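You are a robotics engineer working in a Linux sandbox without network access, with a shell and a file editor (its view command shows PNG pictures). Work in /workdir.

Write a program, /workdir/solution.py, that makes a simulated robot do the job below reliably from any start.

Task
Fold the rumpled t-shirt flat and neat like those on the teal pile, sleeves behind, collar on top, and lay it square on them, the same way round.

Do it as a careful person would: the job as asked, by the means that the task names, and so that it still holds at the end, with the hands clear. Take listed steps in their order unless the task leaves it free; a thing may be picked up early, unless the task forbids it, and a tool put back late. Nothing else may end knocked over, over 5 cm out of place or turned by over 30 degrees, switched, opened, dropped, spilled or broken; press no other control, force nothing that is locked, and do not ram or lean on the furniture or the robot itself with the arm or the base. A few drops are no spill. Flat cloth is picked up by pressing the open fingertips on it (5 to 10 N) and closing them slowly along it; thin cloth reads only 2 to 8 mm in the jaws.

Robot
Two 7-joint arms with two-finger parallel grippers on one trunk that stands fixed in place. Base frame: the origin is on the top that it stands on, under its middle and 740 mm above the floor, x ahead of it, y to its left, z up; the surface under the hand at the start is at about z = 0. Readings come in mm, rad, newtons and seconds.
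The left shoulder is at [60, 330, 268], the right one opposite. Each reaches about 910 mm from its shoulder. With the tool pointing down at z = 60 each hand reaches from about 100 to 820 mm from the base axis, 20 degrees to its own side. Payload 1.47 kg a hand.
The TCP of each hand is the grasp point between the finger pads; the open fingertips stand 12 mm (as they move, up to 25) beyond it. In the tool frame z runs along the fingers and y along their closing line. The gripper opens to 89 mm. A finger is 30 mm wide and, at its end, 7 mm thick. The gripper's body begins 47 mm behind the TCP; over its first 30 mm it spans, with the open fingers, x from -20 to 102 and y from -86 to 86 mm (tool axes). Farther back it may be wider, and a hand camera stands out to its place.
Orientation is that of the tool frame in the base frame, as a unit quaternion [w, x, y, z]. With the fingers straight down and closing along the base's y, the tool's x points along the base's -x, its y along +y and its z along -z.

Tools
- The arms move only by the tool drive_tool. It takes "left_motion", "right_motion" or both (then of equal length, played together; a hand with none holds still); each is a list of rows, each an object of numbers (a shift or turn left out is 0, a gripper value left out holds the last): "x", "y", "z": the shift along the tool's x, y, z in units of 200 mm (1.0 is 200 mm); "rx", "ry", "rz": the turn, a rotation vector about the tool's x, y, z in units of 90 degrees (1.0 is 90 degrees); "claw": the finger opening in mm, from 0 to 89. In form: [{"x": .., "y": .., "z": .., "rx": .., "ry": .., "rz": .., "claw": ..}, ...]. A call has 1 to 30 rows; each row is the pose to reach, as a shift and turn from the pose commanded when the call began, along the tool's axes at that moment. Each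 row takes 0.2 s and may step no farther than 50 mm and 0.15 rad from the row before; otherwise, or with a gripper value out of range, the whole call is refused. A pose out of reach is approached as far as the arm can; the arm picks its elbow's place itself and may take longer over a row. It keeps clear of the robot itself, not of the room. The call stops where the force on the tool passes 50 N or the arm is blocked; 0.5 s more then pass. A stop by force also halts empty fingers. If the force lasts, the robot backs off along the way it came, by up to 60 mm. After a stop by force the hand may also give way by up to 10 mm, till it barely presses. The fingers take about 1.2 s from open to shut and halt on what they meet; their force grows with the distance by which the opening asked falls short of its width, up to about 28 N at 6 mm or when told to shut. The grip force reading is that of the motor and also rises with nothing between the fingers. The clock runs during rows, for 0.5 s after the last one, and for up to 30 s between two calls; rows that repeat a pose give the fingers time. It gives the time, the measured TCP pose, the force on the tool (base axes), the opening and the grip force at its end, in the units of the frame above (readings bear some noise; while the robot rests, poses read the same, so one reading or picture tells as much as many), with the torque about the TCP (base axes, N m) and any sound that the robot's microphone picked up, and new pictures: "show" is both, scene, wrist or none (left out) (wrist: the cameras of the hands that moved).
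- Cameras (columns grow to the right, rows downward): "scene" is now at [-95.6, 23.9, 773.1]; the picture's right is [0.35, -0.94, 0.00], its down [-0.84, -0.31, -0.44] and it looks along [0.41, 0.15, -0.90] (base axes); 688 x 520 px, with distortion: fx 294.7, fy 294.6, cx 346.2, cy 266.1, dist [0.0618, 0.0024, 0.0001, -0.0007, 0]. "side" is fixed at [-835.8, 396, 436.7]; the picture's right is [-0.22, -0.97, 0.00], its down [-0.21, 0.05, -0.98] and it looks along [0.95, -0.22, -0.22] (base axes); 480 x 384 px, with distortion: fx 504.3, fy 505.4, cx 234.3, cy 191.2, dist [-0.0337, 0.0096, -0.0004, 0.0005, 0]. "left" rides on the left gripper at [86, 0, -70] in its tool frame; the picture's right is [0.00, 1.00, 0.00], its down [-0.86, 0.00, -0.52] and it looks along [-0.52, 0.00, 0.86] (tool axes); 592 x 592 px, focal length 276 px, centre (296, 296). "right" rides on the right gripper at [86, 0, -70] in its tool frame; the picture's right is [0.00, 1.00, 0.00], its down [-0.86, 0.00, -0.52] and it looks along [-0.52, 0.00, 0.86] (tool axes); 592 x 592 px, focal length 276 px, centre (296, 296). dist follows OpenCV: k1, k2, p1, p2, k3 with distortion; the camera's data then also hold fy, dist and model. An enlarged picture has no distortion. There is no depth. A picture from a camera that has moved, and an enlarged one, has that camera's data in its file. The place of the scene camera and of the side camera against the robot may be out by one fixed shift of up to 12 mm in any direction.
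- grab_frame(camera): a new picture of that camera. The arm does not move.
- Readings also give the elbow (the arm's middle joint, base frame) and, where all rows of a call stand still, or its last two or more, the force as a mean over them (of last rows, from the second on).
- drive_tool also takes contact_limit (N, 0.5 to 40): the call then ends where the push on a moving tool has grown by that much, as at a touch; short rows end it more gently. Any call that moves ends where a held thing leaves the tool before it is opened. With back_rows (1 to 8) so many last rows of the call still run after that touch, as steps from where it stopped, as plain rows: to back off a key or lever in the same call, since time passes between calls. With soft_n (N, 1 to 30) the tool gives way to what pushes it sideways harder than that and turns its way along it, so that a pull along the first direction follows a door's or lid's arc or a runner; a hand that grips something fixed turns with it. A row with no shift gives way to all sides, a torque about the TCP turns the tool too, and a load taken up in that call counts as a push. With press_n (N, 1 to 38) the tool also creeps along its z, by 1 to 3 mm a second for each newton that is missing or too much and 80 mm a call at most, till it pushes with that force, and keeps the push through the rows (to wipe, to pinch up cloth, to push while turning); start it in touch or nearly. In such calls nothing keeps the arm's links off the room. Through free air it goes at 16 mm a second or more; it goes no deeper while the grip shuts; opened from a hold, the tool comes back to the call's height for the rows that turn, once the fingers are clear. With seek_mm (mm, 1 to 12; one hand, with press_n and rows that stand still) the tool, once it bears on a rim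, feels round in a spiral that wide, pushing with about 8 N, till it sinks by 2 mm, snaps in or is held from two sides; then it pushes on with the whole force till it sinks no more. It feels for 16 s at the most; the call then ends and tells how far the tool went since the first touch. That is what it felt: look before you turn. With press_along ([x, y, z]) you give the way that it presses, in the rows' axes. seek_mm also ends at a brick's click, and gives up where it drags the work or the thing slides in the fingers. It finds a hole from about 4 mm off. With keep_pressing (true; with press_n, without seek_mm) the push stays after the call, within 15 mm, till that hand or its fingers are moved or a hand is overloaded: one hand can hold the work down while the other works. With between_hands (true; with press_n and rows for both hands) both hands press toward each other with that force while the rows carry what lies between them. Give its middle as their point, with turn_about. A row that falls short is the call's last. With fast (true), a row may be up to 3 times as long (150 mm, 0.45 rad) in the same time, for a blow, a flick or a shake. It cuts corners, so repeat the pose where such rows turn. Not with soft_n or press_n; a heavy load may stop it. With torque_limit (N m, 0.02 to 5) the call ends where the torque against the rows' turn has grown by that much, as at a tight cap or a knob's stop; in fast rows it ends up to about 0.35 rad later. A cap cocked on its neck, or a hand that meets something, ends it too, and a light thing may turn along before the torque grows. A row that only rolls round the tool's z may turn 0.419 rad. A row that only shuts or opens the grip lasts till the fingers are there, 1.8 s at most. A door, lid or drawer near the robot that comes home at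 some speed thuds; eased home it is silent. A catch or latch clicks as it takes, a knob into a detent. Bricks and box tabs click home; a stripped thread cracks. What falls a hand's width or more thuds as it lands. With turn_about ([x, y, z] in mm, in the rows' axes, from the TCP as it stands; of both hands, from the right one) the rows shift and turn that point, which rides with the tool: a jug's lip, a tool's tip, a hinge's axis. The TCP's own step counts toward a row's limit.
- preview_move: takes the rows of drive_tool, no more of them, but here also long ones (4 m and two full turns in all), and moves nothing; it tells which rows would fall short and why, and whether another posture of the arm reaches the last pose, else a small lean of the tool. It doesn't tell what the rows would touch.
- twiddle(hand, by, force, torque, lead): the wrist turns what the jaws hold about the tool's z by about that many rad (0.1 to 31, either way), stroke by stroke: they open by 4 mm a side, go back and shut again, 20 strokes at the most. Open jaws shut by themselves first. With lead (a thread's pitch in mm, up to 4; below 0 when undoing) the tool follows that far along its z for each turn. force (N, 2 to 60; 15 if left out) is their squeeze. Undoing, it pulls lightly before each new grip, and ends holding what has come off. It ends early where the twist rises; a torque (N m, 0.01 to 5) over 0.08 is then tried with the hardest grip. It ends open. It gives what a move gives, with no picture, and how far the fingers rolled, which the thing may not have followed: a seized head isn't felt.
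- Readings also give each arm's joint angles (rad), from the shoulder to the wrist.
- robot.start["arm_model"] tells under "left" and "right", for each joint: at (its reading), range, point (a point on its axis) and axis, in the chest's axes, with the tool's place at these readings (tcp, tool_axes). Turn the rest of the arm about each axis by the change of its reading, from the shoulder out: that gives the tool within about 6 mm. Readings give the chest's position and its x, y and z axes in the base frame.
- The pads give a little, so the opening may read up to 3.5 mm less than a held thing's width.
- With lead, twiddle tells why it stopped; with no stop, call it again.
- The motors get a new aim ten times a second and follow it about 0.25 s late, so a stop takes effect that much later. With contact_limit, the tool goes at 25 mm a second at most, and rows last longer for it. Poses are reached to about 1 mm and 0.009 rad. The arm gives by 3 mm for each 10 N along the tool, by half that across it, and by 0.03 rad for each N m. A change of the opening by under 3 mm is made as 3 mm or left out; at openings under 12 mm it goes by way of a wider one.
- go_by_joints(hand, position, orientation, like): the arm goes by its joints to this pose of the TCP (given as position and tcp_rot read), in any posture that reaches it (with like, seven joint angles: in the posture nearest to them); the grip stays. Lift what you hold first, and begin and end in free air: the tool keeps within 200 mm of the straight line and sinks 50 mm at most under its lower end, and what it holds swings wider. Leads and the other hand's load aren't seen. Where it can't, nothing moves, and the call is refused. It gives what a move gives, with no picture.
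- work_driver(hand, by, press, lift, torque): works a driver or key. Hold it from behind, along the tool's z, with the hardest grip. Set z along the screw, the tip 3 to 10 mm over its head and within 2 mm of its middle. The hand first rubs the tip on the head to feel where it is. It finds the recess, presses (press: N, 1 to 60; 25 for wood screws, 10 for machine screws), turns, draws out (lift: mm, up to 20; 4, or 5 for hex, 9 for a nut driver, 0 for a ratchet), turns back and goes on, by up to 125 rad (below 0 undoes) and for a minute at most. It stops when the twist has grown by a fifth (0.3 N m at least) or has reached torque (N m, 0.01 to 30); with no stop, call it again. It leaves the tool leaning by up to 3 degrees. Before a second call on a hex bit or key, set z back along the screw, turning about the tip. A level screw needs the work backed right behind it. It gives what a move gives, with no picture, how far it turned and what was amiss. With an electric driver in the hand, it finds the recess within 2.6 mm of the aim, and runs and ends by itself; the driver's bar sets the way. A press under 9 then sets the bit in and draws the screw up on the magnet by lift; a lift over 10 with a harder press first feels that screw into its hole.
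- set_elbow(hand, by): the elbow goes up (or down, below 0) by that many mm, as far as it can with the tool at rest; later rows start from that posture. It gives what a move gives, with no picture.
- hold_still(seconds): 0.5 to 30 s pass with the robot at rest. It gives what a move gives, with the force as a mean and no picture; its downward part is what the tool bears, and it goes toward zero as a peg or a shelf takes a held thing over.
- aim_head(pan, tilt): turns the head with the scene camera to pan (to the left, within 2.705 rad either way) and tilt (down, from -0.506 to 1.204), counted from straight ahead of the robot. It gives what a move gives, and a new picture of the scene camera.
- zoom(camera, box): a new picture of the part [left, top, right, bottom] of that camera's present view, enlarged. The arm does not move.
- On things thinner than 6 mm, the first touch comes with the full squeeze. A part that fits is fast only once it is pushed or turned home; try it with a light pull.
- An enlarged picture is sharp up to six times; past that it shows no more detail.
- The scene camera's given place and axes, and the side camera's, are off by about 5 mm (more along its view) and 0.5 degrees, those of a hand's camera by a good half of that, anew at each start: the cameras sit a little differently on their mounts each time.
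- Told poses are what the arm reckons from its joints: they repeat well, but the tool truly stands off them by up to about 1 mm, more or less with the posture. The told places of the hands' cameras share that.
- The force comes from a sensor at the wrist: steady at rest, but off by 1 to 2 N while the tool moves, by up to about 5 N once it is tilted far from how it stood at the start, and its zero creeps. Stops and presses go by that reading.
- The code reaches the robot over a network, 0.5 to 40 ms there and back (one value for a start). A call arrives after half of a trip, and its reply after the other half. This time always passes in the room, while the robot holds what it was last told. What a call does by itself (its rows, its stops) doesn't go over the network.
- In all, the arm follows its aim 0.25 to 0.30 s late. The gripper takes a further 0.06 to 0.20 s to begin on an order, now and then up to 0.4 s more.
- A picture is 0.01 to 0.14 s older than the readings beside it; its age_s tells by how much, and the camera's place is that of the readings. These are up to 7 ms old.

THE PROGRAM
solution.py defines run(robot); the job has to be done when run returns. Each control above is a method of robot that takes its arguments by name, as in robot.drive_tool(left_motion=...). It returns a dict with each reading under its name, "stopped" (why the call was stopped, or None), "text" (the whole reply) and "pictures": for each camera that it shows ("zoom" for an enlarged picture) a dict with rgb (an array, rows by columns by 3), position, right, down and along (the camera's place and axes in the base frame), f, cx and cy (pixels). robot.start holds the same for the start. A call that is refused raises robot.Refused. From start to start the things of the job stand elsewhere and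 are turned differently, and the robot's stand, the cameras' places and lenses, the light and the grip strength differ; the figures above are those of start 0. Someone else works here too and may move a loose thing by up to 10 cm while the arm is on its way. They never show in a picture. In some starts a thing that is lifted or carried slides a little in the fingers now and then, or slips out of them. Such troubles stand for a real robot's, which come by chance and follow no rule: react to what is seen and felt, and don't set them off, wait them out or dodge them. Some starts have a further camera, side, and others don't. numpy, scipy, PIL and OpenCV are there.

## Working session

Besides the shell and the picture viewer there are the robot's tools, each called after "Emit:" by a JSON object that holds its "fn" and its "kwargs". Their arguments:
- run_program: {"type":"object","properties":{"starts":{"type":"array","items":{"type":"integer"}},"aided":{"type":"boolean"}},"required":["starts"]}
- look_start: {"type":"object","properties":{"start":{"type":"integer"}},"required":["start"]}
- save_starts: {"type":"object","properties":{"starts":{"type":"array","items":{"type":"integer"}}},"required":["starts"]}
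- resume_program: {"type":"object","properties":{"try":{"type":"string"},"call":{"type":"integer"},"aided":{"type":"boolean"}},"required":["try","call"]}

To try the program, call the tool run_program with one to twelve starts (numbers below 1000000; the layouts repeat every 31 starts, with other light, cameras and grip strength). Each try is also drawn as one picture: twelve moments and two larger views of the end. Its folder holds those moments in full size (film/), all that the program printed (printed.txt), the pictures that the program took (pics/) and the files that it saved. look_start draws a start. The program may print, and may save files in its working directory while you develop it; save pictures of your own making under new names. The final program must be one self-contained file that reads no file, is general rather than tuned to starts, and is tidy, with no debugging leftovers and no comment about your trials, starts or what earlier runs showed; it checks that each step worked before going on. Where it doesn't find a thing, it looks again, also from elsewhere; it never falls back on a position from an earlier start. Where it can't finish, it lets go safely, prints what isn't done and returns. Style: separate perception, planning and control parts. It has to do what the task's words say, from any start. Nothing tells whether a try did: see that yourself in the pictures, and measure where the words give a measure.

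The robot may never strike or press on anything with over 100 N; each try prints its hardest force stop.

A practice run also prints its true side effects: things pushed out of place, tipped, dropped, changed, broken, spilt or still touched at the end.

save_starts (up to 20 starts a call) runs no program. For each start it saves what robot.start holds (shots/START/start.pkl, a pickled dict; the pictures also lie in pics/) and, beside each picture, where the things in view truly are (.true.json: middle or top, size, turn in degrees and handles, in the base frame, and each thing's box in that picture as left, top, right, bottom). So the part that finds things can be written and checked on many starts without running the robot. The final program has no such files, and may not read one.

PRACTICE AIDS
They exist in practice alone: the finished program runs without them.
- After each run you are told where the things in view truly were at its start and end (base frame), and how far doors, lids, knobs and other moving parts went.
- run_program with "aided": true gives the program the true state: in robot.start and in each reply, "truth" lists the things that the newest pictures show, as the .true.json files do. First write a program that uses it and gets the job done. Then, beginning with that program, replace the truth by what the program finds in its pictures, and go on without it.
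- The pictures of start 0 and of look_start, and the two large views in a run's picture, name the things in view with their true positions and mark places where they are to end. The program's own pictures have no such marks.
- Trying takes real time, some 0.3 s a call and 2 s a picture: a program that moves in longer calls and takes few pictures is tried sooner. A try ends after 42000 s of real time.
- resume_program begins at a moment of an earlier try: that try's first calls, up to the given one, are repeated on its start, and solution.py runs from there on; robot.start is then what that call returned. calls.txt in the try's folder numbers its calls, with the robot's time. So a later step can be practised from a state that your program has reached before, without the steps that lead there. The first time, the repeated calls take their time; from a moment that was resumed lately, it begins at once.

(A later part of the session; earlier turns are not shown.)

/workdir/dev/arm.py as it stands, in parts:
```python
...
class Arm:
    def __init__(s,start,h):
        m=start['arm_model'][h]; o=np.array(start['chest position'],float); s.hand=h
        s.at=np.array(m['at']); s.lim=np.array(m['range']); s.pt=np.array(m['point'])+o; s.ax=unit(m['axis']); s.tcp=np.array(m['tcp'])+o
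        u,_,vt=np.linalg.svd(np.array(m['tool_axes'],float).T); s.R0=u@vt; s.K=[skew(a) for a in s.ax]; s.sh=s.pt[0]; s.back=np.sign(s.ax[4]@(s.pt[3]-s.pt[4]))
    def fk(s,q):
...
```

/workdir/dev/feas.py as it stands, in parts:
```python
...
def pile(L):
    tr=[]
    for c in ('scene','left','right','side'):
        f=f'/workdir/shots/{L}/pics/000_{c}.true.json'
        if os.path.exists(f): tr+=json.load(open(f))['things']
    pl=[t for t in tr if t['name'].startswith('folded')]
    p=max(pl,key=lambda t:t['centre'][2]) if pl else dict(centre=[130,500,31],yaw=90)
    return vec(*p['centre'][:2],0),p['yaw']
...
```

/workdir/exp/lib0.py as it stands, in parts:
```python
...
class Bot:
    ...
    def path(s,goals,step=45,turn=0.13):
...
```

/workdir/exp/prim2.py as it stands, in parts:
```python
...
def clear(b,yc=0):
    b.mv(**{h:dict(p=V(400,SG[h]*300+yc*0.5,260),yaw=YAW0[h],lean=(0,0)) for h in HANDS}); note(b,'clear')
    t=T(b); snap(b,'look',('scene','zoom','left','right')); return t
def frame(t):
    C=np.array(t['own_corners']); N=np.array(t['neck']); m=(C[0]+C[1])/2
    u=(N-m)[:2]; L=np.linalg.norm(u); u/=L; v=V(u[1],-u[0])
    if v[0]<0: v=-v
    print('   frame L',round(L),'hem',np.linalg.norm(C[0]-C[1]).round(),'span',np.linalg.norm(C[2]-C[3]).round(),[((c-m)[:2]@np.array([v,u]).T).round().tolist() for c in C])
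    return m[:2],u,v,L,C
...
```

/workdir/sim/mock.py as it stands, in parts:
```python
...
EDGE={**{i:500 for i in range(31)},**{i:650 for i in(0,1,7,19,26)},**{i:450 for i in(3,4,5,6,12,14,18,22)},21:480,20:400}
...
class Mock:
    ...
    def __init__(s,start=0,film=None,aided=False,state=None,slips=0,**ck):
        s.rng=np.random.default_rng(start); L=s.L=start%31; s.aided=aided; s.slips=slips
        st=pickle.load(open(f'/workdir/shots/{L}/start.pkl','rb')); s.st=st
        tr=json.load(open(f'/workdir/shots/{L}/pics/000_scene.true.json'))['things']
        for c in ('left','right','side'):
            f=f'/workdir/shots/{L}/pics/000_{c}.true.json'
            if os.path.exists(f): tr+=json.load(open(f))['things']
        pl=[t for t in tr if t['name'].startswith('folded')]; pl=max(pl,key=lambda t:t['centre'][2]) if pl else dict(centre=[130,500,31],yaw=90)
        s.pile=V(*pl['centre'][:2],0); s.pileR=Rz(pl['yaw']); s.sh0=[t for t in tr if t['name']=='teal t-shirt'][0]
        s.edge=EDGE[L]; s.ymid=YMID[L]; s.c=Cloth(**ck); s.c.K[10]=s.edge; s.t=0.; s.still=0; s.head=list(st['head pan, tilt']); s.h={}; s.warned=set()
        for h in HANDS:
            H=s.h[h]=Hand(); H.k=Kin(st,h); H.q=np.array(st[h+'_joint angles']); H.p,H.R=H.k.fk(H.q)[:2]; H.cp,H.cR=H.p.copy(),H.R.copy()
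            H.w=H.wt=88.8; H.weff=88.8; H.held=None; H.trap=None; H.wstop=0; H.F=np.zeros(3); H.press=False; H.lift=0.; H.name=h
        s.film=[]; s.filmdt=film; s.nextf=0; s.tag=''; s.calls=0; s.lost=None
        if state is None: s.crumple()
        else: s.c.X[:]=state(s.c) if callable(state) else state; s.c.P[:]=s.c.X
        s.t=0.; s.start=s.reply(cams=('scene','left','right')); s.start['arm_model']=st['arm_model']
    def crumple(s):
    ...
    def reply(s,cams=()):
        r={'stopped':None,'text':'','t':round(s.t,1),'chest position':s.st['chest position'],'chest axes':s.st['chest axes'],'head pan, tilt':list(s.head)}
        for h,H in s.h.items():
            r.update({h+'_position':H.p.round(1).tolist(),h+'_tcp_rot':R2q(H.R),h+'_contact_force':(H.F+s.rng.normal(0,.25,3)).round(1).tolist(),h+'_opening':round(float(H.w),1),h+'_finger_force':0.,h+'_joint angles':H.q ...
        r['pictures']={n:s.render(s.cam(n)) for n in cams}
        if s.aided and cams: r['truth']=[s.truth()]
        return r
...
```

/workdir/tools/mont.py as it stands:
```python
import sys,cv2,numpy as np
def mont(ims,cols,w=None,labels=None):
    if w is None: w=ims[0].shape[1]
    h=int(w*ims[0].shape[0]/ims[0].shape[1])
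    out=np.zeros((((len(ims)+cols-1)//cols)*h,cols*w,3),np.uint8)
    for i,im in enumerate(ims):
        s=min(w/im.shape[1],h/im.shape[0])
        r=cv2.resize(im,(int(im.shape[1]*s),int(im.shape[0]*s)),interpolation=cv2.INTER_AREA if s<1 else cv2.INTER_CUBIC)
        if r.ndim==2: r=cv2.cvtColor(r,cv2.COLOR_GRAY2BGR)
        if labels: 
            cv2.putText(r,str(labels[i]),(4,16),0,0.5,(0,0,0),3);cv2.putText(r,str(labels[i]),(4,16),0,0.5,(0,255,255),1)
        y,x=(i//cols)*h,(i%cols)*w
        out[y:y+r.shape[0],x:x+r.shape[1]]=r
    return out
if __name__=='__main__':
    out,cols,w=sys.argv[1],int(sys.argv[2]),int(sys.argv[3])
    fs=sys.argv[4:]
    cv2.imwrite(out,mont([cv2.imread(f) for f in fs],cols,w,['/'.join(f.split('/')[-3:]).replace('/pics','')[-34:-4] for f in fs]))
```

View /workdir/view/a.png

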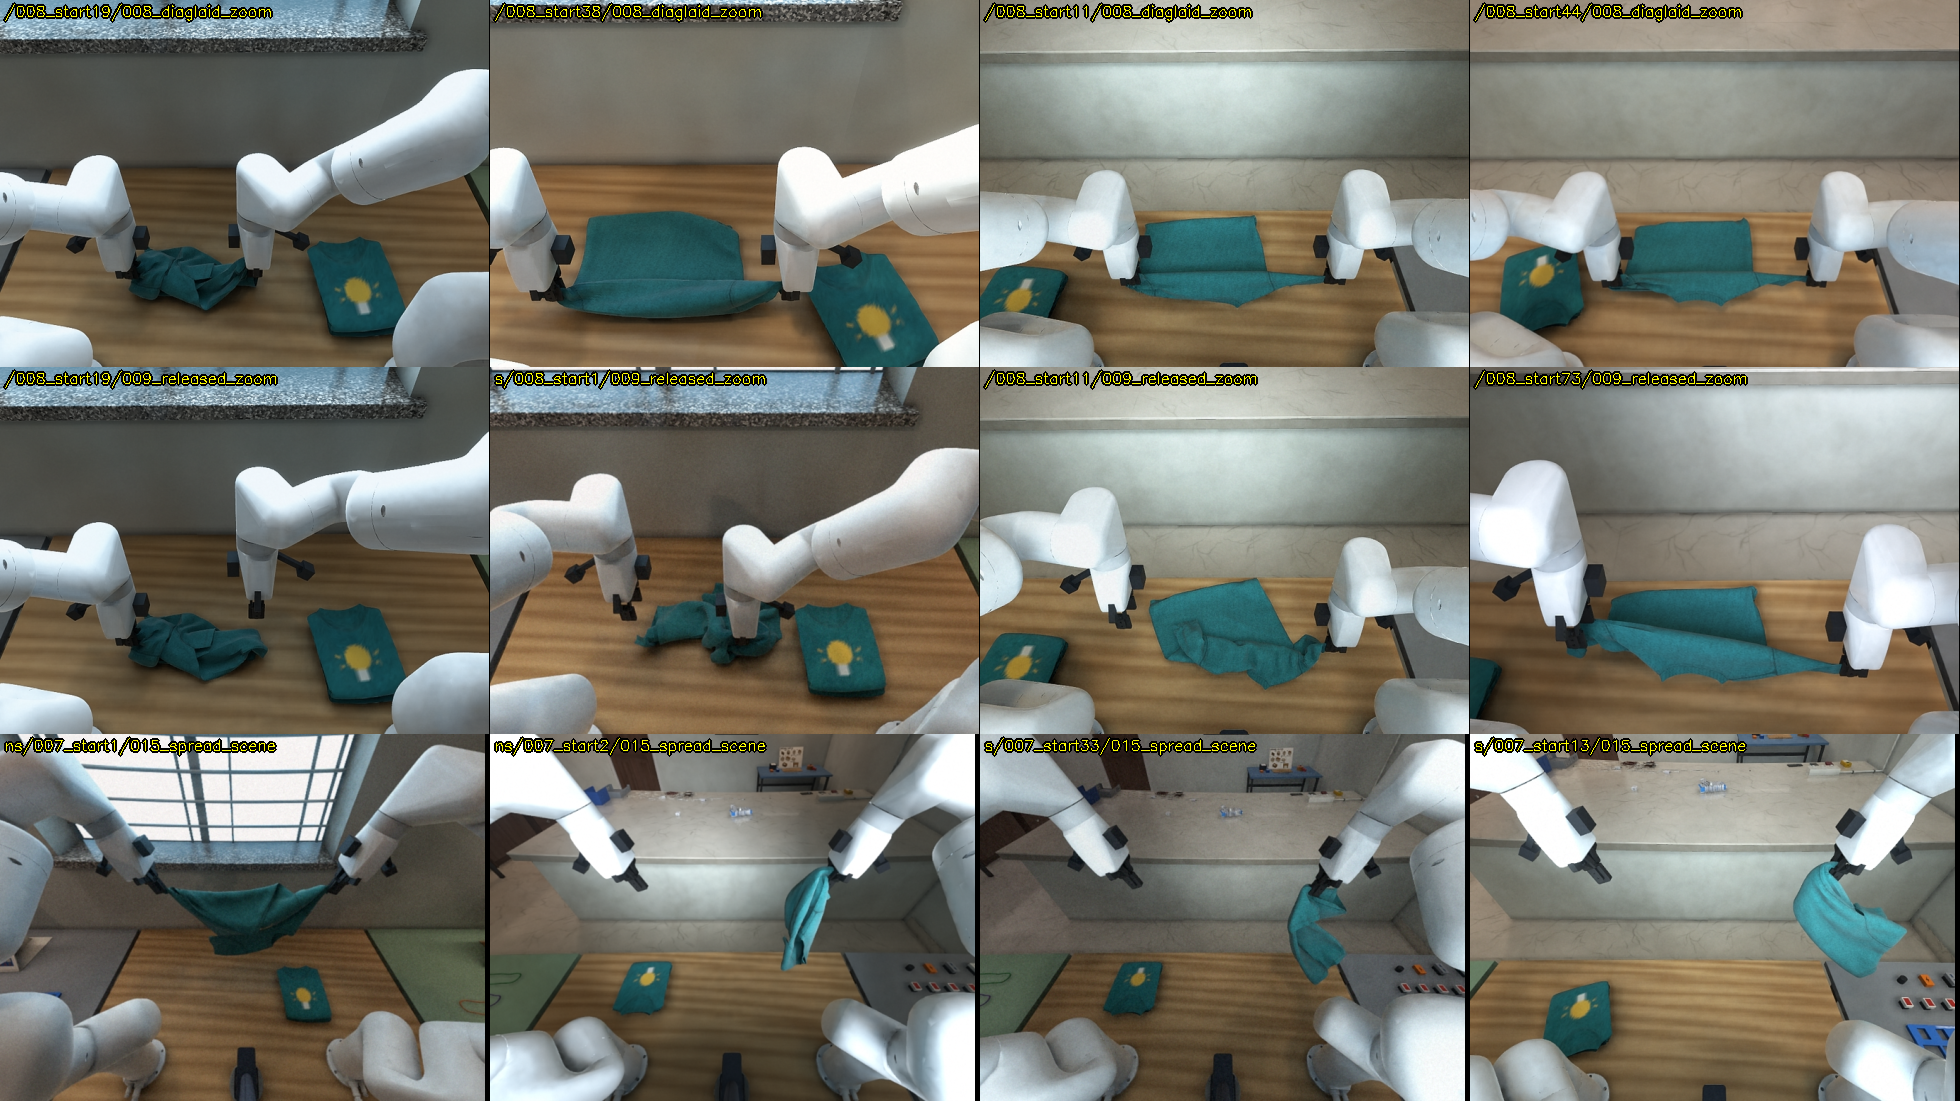

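```bash
mkdir -p /workdir/src; cd /workdir/src; cat > a_head.py <<'E'
"""Fold a rumpled t-shirt and lay it on the pile of folded ones.

The shirt is opened out by hanging it from its corners till its shoulders can be
pinched.  Held by them it is laid down folded in half, front up.  Both hands then
pinch it along one side's fold line and lay it on the pile in a zigzag, which tucks
both sides and sleeves underneath.  A look after every step decides the next one.

Lengths are in mm and angles in degrees (joint angles in rad), in the base frame.
"""
import itertools
from dataclasses import dataclass, replace

import cv2
import numpy as np
from scipy import ndimage
from scipy.spatial import cKDTree
from scipy.spatial.transform import Rotation

HANDS = ("left", "right")
OTHER = {"left": "right", "right": "left"}
SIDE = {"left": 1, "right": -1}


# ======================================================================= geometry

def vec(*values):
    return np.array(values, float)


def norm(v):
    return np.linalg.norm(v, axis=-1)


def unit(v):
    v = np.asarray(v, float)
    return v / np.maximum(norm(v), 1e-9)[..., None]


def toward(heading):
    return vec(np.cos(np.radians(heading)), np.sin(np.radians(heading)))


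def heading_of(v):
    v = np.asarray(v)
    return np.degrees(np.arctan2(v[..., 1], v[..., 0]))


def wrap(angle):
    return (angle + 180) % 360 - 180


def raised(points, z):
    """The same places on the table, at height z."""
    points = np.asarray(points, float)[..., :2]
    return np.concatenate([points, np.full(points.shape[:-1] + (1,), float(z))], -1)


def rectangle(ahead, aside, step=25):
    """Points that cover the ranges ahead x aside."""
    ticks = [np.linspace(a, b, int(abs(b - a) / step) + 2) for a, b in (ahead, aside)]
    return np.array(list(itertools.product(*ticks)))


@dataclass
class Frame:
    """A place and a heading on the table; local points are (ahead, to the left)."""
    origin: np.ndarray
    heading: float

    def axes(self):
        return np.array([toward(self.heading), toward(self.heading + 90)])

    def world(self, local):
        return self.origin + np.asarray(local, float) @ self.axes()

    def local(self, points):
        return (np.asarray(points)[..., :2] - self.origin) @ self.axes().T


E
cat > c_arms.py <<'E'
# ================================================================ planning: the arms

FINGERTIP = 25          # from the TCP to the tips of the shut fingers
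ROOM_X = (-180, 625)    # the arms keep between these, clear of the walls
SAFE_GAP = 20           # least clearance of a planned move
ROLLS = np.arange(-60, 61, 15)
PITCHES = np.arange(-45, 46, 15)
LEANS = np.array(list(itertools.product(ROLLS, PITCHES)), float)

# The mast of the head and its foot, as balls.
MAST = np.array([(-150 * f, 0, 780 * f) for f in np.linspace(0, 0.9, 14)]
                + [(x, 0, 70) for x in (30, 55, 80)])
MAST_RADIUS = 27

# The balls that stand for an arm, from its column to its fingertips.
HAND_BALLS = np.array([(0, 0, -247, 40), (0, 0, -200, 40), (0, 0, -155, 40), (0, 0, -110, 42),
                       (0, 25, -75, 28), (0, -25, -75, 28), (86, 0, -85, 24), (55, 0, -110, 18),
                       (-45, 0, -120, 22), (0, 30, -28, 20), (0, -30, -28, 20), (0, 0, 5, 16)], float)
RADII = np.r_[[60] * 4, [50] * 2, [52] * 4, [48] * 2, [45] * 5, [40] * 2, HAND_BALLS[:, 3]]
TRUNK, LIMB, HAND = slice(0, 8), slice(6, None), slice(17, None)


def tool_axes(heading, roll, pitch, flip):
    """Tool orientations whose fingers close across the heading.

    Roll swings the fingertips to the left of the heading, pitch swings them against
    it; the camera lies along the heading, or opposite if flipped.
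    """
    angles = np.stack(np.broadcast_arrays(heading, roll, pitch), -1)
    down = np.diag([-1.0, 1, -1] if flip else [1.0, -1, -1])
    return Rotation.from_euler("ZXY", angles, degrees=True).as_matrix() @ down


class Arm:
    """Kinematics and shape of one arm; every method takes a batch of postures."""

    def __init__(self, start, hand):
        model, chest = start["arm_model"][hand], np.array(start["chest position"], float)
        self.zero, self.limits = np.array(model["at"]), np.array(model["range"])
        self.points, self.axes = np.array(model["point"]) + chest, unit(model["axis"])
        self.tcp = np.array(model["tcp"]) + chest
        self.tool = Rotation.from_matrix(np.array(model["tool_axes"]).T).as_matrix()
        self.skews = [np.cross(np.eye(3), axis) for axis in self.axes]
        self.shoulder = self.points[0]
        self.to_elbow = np.sign(self.axes[4] @ (self.points[3] - self.points[4]))
        self.roll_sense = -np.sign(self.axes[6] @ self.tool[:, 2])

    def forward(self, q):
        """TCP, tool axes, and the point and axis of each joint."""
        turn, shift = np.broadcast_to(np.eye(3), (len(q), 3, 3)), np.zeros((len(q), 3))
        points, axes = [], []
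        for i, skew in enumerate(self.skews):
            points.append(turn @ self.points[i] + shift)
            axes.append(turn @ self.axes[i])
            angle = (q[:, i] - self.zero[i])[:, None, None]
            turn = turn @ (np.eye(3) + np.sin(angle) * skew + (1 - np.cos(angle)) * (skew @ skew))
            shift = points[-1] - turn @ self.points[i]
        return turn @ self.tcp + shift, turn @ self.tool, np.stack(points, 1), np.stack(axes, 1)

    def solve(self, tcp, tool, q, steps, elbow_up):
        """Joint angles that reach the poses from q, and by how far they miss.

        Without elbow_up the joints take the least motion, as the robot's own do.
        """
        spare = np.broadcast_to(0.03 * elbow_up * np.eye(7)[2][:, None], (len(q), 7, 1))
        for _ in range(steps):
            at, axes, points, joints = self.forward(q)
            twist = 0.5 * np.cross(axes, tool, axis=1).sum(2)
            error = np.concatenate([(tcp - at) / 300, twist, -0.03 * q[:, 2:3]], 1)
            jacobian = np.concatenate([np.cross(joints, at[:, None] - points) / 300, joints, spare], 2)
            step = np.linalg.solve(jacobian @ jacobian.transpose(0, 2, 1) + 1e-4 * np.eye(7),
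                                   jacobian @ error[..., None])[..., 0]
            step *= np.minimum(1, 0.4 / (np.abs(step).max(1, keepdims=True) + 1e-9))
            q = np.clip(q + step, self.limits[:, 0] + 0.05, self.limits[:, 1] - 0.05)
        at, axes = self.forward(q)[:2]
        return q, norm(tcp - at) + 200 * np.linalg.norm(tool - axes, axis=(1, 2))

    def reach(self, tcp, tool, wrist=None):
        """Elbow-up postures; wrist is the camera's heading counted from the arm's own."""
        bearing = heading_of(tcp - 200 * tool[:, :, 2] - self.shoulder)
        if wrist is None:
            wrist = wrap(heading_of(tool[:, :, 0]) - bearing)
        q = np.tile(vec(0, -0.2, 0, 1.9, 0, 1.4, 0), (len(tcp), 1))
        q[:, 0] = np.radians(bearing) * np.sign(self.axes[0, 2])
        q[:, 6] = np.radians(wrist) * self.roll_sense
        return self.solve(tcp, tool, q, 14, True)

    def balls(self, q):
        tcp, tool, points, axes = self.forward(q)
        shoulder, wrist, elbow = points[:, 0], points[:, 4], (points[:, 2] + points[:, 3]) / 2
        centres = ([shoulder * (1, 1, f) for f in (0.15, 0.4, 0.65, 0.9)]
                   + [shoulder + axes[:, 1] * d for d in (-35, 35)]
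                   + [shoulder + (points[:, 2] - shoulder) * f for f in (0.25, 0.5, 0.75, 1)]
                   + [elbow + axes[:, 3] * d for d in (-55, 55)]
                   + [wrist + axes[:, 4] * self.to_elbow * d for d in (300, 240, 180, 120, 60)]
                   + [wrist + axes[:, 5] * d for d in (-30, 30)]
                   + [tcp + tool @ ball[:3] for ball in HAND_BALLS])
        return np.stack(centres, 1)


def own_gap(balls):
    """Clearance of an arm from the mast, its own trunk, the walls and the table."""
    mast = norm(balls[:, LIMB, None] - MAST) - RADII[LIMB, None] - MAST_RADIUS
    trunk = norm(balls[:, HAND, None] - balls[:, None, TRUNK]) - RADII[HAND, None] - RADII[TRUNK]
    walls = np.minimum(balls[..., 0] - ROOM_X[0], ROOM_X[1] - balls[..., 0]) - RADII
    table = (balls[..., 2] - RADII)[:, 6:-3] + 10
    return np.min([mast.min((1, 2)), trunk.min((1, 2)), walls.min(1), table.min(1)], 0)


def mutual_gaps(left, right):
    """Clearance between each posture of one arm and each of the other."""
    a, b = (balls.reshape(-1, 3).astype(np.float32) for balls in (left, right))
    squares = (a * a).sum(1)[:, None] + (b * b).sum(1) - 2 * a @ b.T
    apart = np.sqrt(np.maximum(squares, 0)) - np.tile(RADII, len(right)).astype(np.float32)
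    apart = apart.reshape(len(left), len(RADII), -1) - RADII[:, None].astype(np.float32)
    return apart.min(1).reshape(len(left), len(right), -1).min(2)


@dataclass
class Way:
    """Where the fingertips of a hand are to go, and how the tool may lean there.

    Roll and pitch are (least, best, most); the fingers close across the heading.
    """
    tip: np.ndarray
    heading: float
    roll: tuple = (-60, 0, 60)
    pitch: tuple = (-45, 0, 45)


@dataclass
class Plan:
    """For each stop of a route the hands' (TCP, tool axes); the first joint angles."""
    poses: list
    joints: dict
    flips: dict


def fill_in(route):
    """The route with stops added between distant ones, and where its own stops lie."""
    filled, marks = [route[0]], [0]
    for before, stop in zip(route, route[1:]):
        parts = max(int(max(norm(stop[h].tip - before[h].tip) / 130,
                            abs(stop[h].heading - before[h].heading) / 30)) + 1 for h in stop)
        for f in np.arange(1, parts) / parts:
            filled.append({h: Way(*(np.add(a, np.subtract(b, a) * f) for a, b in
                                    zip(vars(before[h]).values(), vars(stop[h]).values())))
                           for h in stop})
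        filled.append(stop)
        marks.append(len(filled) - 1)
    return filled, marks


def rows_between(start, goal):
    """Poses in steps small enough for one row each, alike in number for both hands."""
    turns = {h: Rotation.from_matrix(start[h][1].T @ goal[h][1]).as_rotvec() for h in goal}
    count = max(int(max(norm(goal[h][0] - start[h][0]) / 47, norm(turns[h]) / 0.14)) + 1 for h in goal)
    return [{h: (start[h][0] + (goal[h][0] - start[h][0]) * f,
                 start[h][1] @ Rotation.from_rotvec(turns[h] * f).as_matrix()) for h in goal}
            for f in np.arange(1, count + 1) / count]


def crowding(gap):
    """The cost of coming this near to something."""
    return np.where(gap < SAFE_GAP, 1e4, (np.maximum(60 - gap, 0) / 10) ** 2)


class Postures:
    """Chooses how the tools lean along a route, so that the arms reach and stay clear."""

    def __init__(self, start):
        self.arms = {h: Arm(start, h) for h in HANDS}

    def options(self, hand, ways, flip):
        """For each way and each lean: its cost, pose, joint angles and balls."""
        arm = self.arms[hand]
        tips, headings = np.array([w.tip for w in ways]), np.array([w.heading for w in ways])
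        ranges = np.array([(w.roll, w.pitch) for w in ways], float)[:, None]
        allowed = ((LEANS > ranges[..., 0] - 7.6) & (LEANS < ranges[..., 2] + 7.6)).all(2)
        way, lean = np.nonzero(allowed)
        tool = tool_axes(headings[way], *LEANS[lean].T, flip)
        tcp = tips[way] - FINGERTIP * tool[:, :, 2]
        wrist = headings + 180 * flip - heading_of(tips - arm.shoulder)
        q, miss = arm.reach(tcp, tool, (wrist + wrap(wrist[0]) - wrist[0])[way])
        balls = arm.balls(q)
        off_axis = norm((balls[:, HAND][:, :2].mean(1) - arm.shoulder)[:, :2]) - 70
        awkward = np.maximum(0.45 - q[:, 5], 0) * 15 + np.maximum(0.5 - q[:, 3], 0) * 20
        leaning = ((LEANS[lean] - ranges[way, 0, :, 1]) / (30, 15)) ** 2
        cost = crowding(np.minimum(own_gap(balls), off_axis)) + awkward + leaning.sum(1)
        good = (miss < 1) & (cost < 1e4)
        return [tuple(a[good & (way == k)] for a in (lean, cost, tcp, tool, q, balls))
                for k in range(len(ways))]

    def leans(self, route, options, idle):
        """The cheapest sequence of leans for the moving hands: (cost, choices)."""
        hands = list(route[0])
        grid = (len(ROLLS), len(PITCHES)) * len(hands)
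        totals = []
        for k in range(len(route)):
            leans, costs, _, _, _, balls = zip(*(options[h][k] for h in hands))
            cost = np.full((len(LEANS),) * len(hands), 1e5)
            if len(hands) == 2:
                cost[np.ix_(*leans)] = costs[0][:, None] + costs[1] + crowding(mutual_gaps(*balls))
            else:
                cost[leans[0]] = costs[0] + crowding(mutual_gaps(balls[0], idle)[:, 0])
            cost = cost.reshape(grid)
            if totals:
                best = totals[-1]
                for axis in range(len(grid)):
                    shape = [5 if a == axis else 1 for a in range(len(grid))]
                    best = ndimage.grey_erosion(best, structure=-vec(4, 1, 0, 1, 4).reshape(shape),
                                                mode="constant", cval=1e5)
                cost = cost + best
            if cost.min() >= 1e4:
                return np.inf, None
            totals.append(cost)
        cells, chosen, change = np.moveaxis(np.indices(grid), 0, -1), [], 0
        for total in totals[::-1]:
            cell = np.unravel_index(np.argmin(total + change), grid)
            steps = np.abs(cells - cell)
            change = np.where(steps.max(-1) > 2, 1e5, (steps ** 2).sum(-1))
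            chosen.append({h: cell[2 * i] * len(PITCHES) + cell[2 * i + 1] for i, h in enumerate(hands)})
        return totals[-1].min(), chosen[::-1]

    def clearance(self, poses, joints):
        """Follow the poses from these joint angles as the robot would: the least gap."""
        now = {h: [a[0] for a in self.arms[h].forward(joints[h][None])[:2]] for h in poses[0]}
        trace = {h: [joints[h]] for h in HANDS}
        for goal in poses:
            for row in rows_between(now, goal):
                for h in HANDS:
                    q = trace[h][-1][None]
                    if h in row:
                        q, miss = self.arms[h].solve(row[h][0][None], row[h][1][None], q, 3, False)
                        if miss[0] > 3:
                            return -np.inf
                    trace[h].append(q[0])
            now = goal
        left, right = (self.arms[h].balls(np.array(trace[h][1:])) for h in HANDS)
        apart = norm(left[:, :, None] - right[:, None]) - RADII[:, None] - RADII
        return min(apart.min(), own_gap(left).min(), own_gap(right).min())

    def plan(self, route, joints, flips=None):
        """A checked plan for a route, or None.

        With flips the hands go on from the given joint angles with their grip as it is.
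        Without, they may start in any posture, and joints only tells of an idle arm.
        """
        route, marks = fill_in(route)
        hands = list(route[0])
        idle = OTHER[hands[0]]
        idle_balls = self.arms[idle].balls(joints[idle][None])
        options = {(h, flip): self.options(h, [stop[h] for stop in route], flip)
                   for h in hands for flip in ([flips[h]] if flips else (0, 1))}
        options = {key: value for key, value in options.items() if all(len(o[0]) for o in value)}
        found = []
        for keys in itertools.product(*([key for key in options if key[0] == h] for h in hands)):
            cost, chosen = self.leans(route, {key[0]: options[key] for key in keys}, idle_balls)
            if chosen:
                found.append((cost, keys, chosen))
        for _, keys, chosen in sorted(found, key=lambda f: f[0]):
            picks = [{key[0]: [a[options[key][k][0] == leans[key[0]]][0] for a in options[key][k][2:5]]
                      for key in keys} for k, leans in enumerate(chosen)]
            poses = [{h: tuple(pick[h][:2]) for h in hands} for pick in picks]
            first = joints if flips else {**joints, **{h: picks[0][h][2] for h in hands}}
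            if self.clearance(poses, first) >= SAFE_GAP - 5:
                legs = [poses[a + 1:b + 1] for a, b in zip([-1] + marks, marks)]
                return Plan(legs, first, dict(keys))
        return None


E
cat > ../dev/feas2.py <<'E'
import sys,pickle,time; sys.path[:0]=['/workdir/dev','/workdir/sim']
exec(open('/workdir/src/a_head.py').read()+open('/workdir/src/c_arms.py').read())
from feas import pile
from mock import EDGE
st=pickle.load(open('/workdir/shots/0/start.pkl','rb')); PS=Postures(st); J={h:np.array(st[h+'_joint angles']) for h in HANDS}
def wroute(F,ch,side,us=(60,-78),lo=-15):
    # side: +1 = left of the collar direction
    R=[]
    for a,z,roll in((90,375,(-60,0,60)),(-108,185,(-60,0,60)),(0,105,(-60,0,60)),(100,8,(-60,-30,-lo) if side>0 else (lo,30,60))):
        R.append({h:Way(raised(F.world((us[h!=ch],a*side)),42+z),F.heading,roll,(-15,0,15)) for h in HANDS})
    return R
if __name__=='__main__':
  for L in range(31):
    c,yaw=pile(L); F=Frame(c[:2],yaw+90); t=time.time(); out={}
    for ch in HANDS:
        for side in(1,-1):
            p=PS.plan(wroute(F,ch,side),J); out[ch[0]+'LR'[int(F.axes()[1][1]*side<0)]]=p and (round(PS.clearance(sum(p.poses,[]),p.joints)),''.join(map(str,p.flips.values())))
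    print(L,c[:2],round(yaw),{k:v for k,v in sorted(out.items()) if v},round(time.time()-t,1))
E
cd ../dev; OMP_NUM_THREADS=1 python3 feas2.py
```

```text
0 [239. -53.] -84 {'lL': (36, '01'), 'lR': (51, '01'), 'rL': (38, '10'), 'rR': (71, '10')} 1.3
1 [ 290. -231.] -88 {'lL': (39, '00'), 'rL': (49, '10'), 'rR': (33, '00')} 1.0
2 [318. 348.] 90 {'lR': (27, '11'), 'rR': (56, '10')} 0.6
3 [270. 149.] 98 {'lL': (46, '01'), 'lR': (52, '01'), 'rL': (59, '10'), 'rR': (43, '10')} 1.1
4 [285. 296.] 84 {'lL': (22, '01'), 'lR': (31, '11'), 'rL': (31, '10'), 'rR': (40, '10')} 1.1
5 [205. 143.] 77 {'lL': (24, '01'), 'lR': (30, '01'), 'rL': (36, '11'), 'rR': (25, '10')} 1.1
6 [206. 101.] 111 {'lL': (52, '01'), 'lR': (52, '01'), 'rL': (49, '10'), 'rR': (48, '10')} 1.0
7 [ 268. -238.] -71 {'lL': (18, '00'), 'rL': (41, '00'), 'rR': (25, '00')} 0.8
8 [229.  81.] 65 {'lL': (52, '01'), 'rL': (52, '10')} 0.7
9 [202.  82.] 84 {'lL': (51, '01'), 'rL': (50, '10')} 0.7
10 [185. 136.] 93 {'lR': (24, '01'), 'rL': (29, '10'), 'rR': (22, '10')} 0.8
11 [195. 499.] 84 {} 0.4
12 [249. 135.] 62 {'lL': (24, '01'), 'lR': (42, '01'), 'rL': (46, '10'), 'rR': (33, '10')} 1.0
13 [264. 410.] 108 {'lR': (27, '11'), 'rR': (41, '11')} 0.8
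14 [226.  59.] 69 {'lL': (52, '01'), 'rL': (53, '10')} 0.7
15 [229.  46.] 114 {'lL': (52, '01'), 'lR': (65, '01'), 'rL': (52, '10'), 'rR': (50, '10')} 0.9
16 [259. 118.] 120 {'lL': (52, '01'), 'lR': (52, '01'), 'rL': (50, '10'), 'rR': (56, '10')} 1.4
17 [283. 148.] 68 {'lL': (37, '01'), 'lR': (52, '01'), 'rL': (47, '10'), 'rR': (48, '10')} 1.5
18 [231. 139.] 74 {'lL': (29, '01'), 'lR': (43, '01'), 'rL': (40, '10'), 'rR': (26, '10')} 1.0
19 [ 275. -250.] -84 {'lL': (31, '00'), 'rL': (41, '00'), 'rR': (20, '00')} 0.8
20 [130. 500.] 90 {} 0.4
21 [225. 112.] 93 {'lL': (48, '01'), 'lR': (43, '01'), 'rL': (50, '10'), 'rR': (39, '10')} 1.2
22 [285. 154.] 88 {'lL': (46, '01'), 'lR': (47, '01'), 'rL': (46, '10'), 'rR': (52, '10')} 1.1
23 [226.  33.] 86 {'lL': (52, '01'), 'lR': (50, '01'), 'rL': (71, '10'), 'rR': (51, '10')} 1.3
24 [205. 105.] 80 {'lL': (19, '01'), 'rL': (49, '10')} 0.8
25 [272. 210.] 120 {'lR': (32, '01'), 'rL': (42, '10'), 'rR': (43, '10')} 1.0
26 [ 242. -106.] -85 {'lL': (33, '01'), 'lR': (48, '01'), 'rL': (34, '10'), 'rR': (58, '10')} 1.2
27 [248.  76.] 63 {'lL': (52, '01'), 'lR': (35, '01'), 'rL': (59, '10'), 'rR': (25, '10')} 1.2
28 [328. 222.] 89 {'lL': (43, '01'), 'lR': (45, '01'), 'rL': (45, '10'), 'rR': (62, '10')} 1.1
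29 [240. 135.] 103 {'lL': (41, '01'), 'lR': (50, '01'), 'rL': (52, '10'), 'rR': (50, '10')} 1.1
30 [265. 497.] 121 {} 0.5
```

```bash
cd /workdir; ls; ls src sim dev tools exp runs | head -120; cat src/a_head.py
```

```text
cmd
dev
exp
old
pics
runs
shots
sim
solution.py
src
start0
tools
view
dev:
__pycache__
an1.py
an2.py
an3.py
arm.py
feas.py
feas2.py

exp:
e1.py
e2.py
e3.py
harness.py
kin.py
lib0.py
prim.py
prim2.py

runs:
002_start1
004_start7
005_start2
005_start4
005_start7
006_start7
007_start1
007_start104
007_start106
007_start11
007_start13
007_start2
007_start33
007_start42
007_start44
007_start7
007_start73
007_start75
008_start1
008_start11
008_start13
008_start19
008_start30
008_start38
008_start42
008_start44
008_start61
008_start7
008_start73
008_start75
009_start1
009_start11
009_start126
009_start13
009_start2
009_start20
009_start30
009_start33
009_start5
009_start64
009_start7
009_start95

sim:
__pycache__
cache
cloth.py
ctl.py
jit.py
mock.py
p0.py
s1.py
s2.py
s3.py
s4.py
t0.py

src:
a_head.py
c_arms.py

tools:
__pycache__
dry.py
geo.py
mont.py
"""Fold a rumpled t-shirt and lay it on the pile of folded ones.

The shirt is opened out by hanging it from its corners till its shoulders can be
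pinched.  Held by them it is laid down folded in half, front up.  Both hands then
pinch it along one side's fold line and lay it on the pile in a zigzag, which tucks
both sides and sleeves underneath.  A look after every step decides the next one.

Lengths are in mm and angles in degrees (joint angles in rad), in the base frame.
"""
import itertools
from dataclasses import dataclass, replace

import cv2
import numpy as np
from scipy import ndimage
from scipy.spatial import cKDTree
from scipy.spatial.transform import Rotation

HANDS = ("left", "right")
OTHER = {"left": "right", "right": "left"}
SIDE = {"left": 1, "right": -1}


# ======================================================================= geometry

def vec(*values):
    return np.array(values, float)


def norm(v):
    return np.linalg.norm(v, axis=-1)


def unit(v):
    v = np.asarray(v, float)
    return v / np.maximum(norm(v), 1e-9)[..., None]


def toward(heading):
    return vec(np.cos(np.radians(heading)), np.sin(np.radians(heading)))


def heading_of(v):
    v = np.asarray(v)
    return np.degrees(np.arctan2(v[..., 1], v[..., 0]))


def wrap(angle):
    return (angle + 180) % 360 - 180


def raised(points, z):
    """The same places on the table, at height z."""
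    points = np.asarray(points, float)[..., :2]
    return np.concatenate([points, np.full(points.shape[:-1] + (1,), float(z))], -1)


def rectangle(ahead, aside, step=25):
    """Points that cover the ranges ahead x aside."""
    ticks = [np.linspace(a, b, int(abs(b - a) / step) + 2) for a, b in (ahead, aside)]
    return np.array(list(itertools.product(*ticks)))


@dataclass
class Frame:
    """A place and a heading on the table; local points are (ahead, to the left)."""
    origin: np.ndarray
    heading: float

    def axes(self):
        return np.array([toward(self.heading), toward(self.heading + 90)])

    def world(self, local):
        return self.origin + np.asarray(local, float) @ self.axes()

    def local(self, points):
        return (np.asarray(points)[..., :2] - self.origin) @ self.axes().T
```

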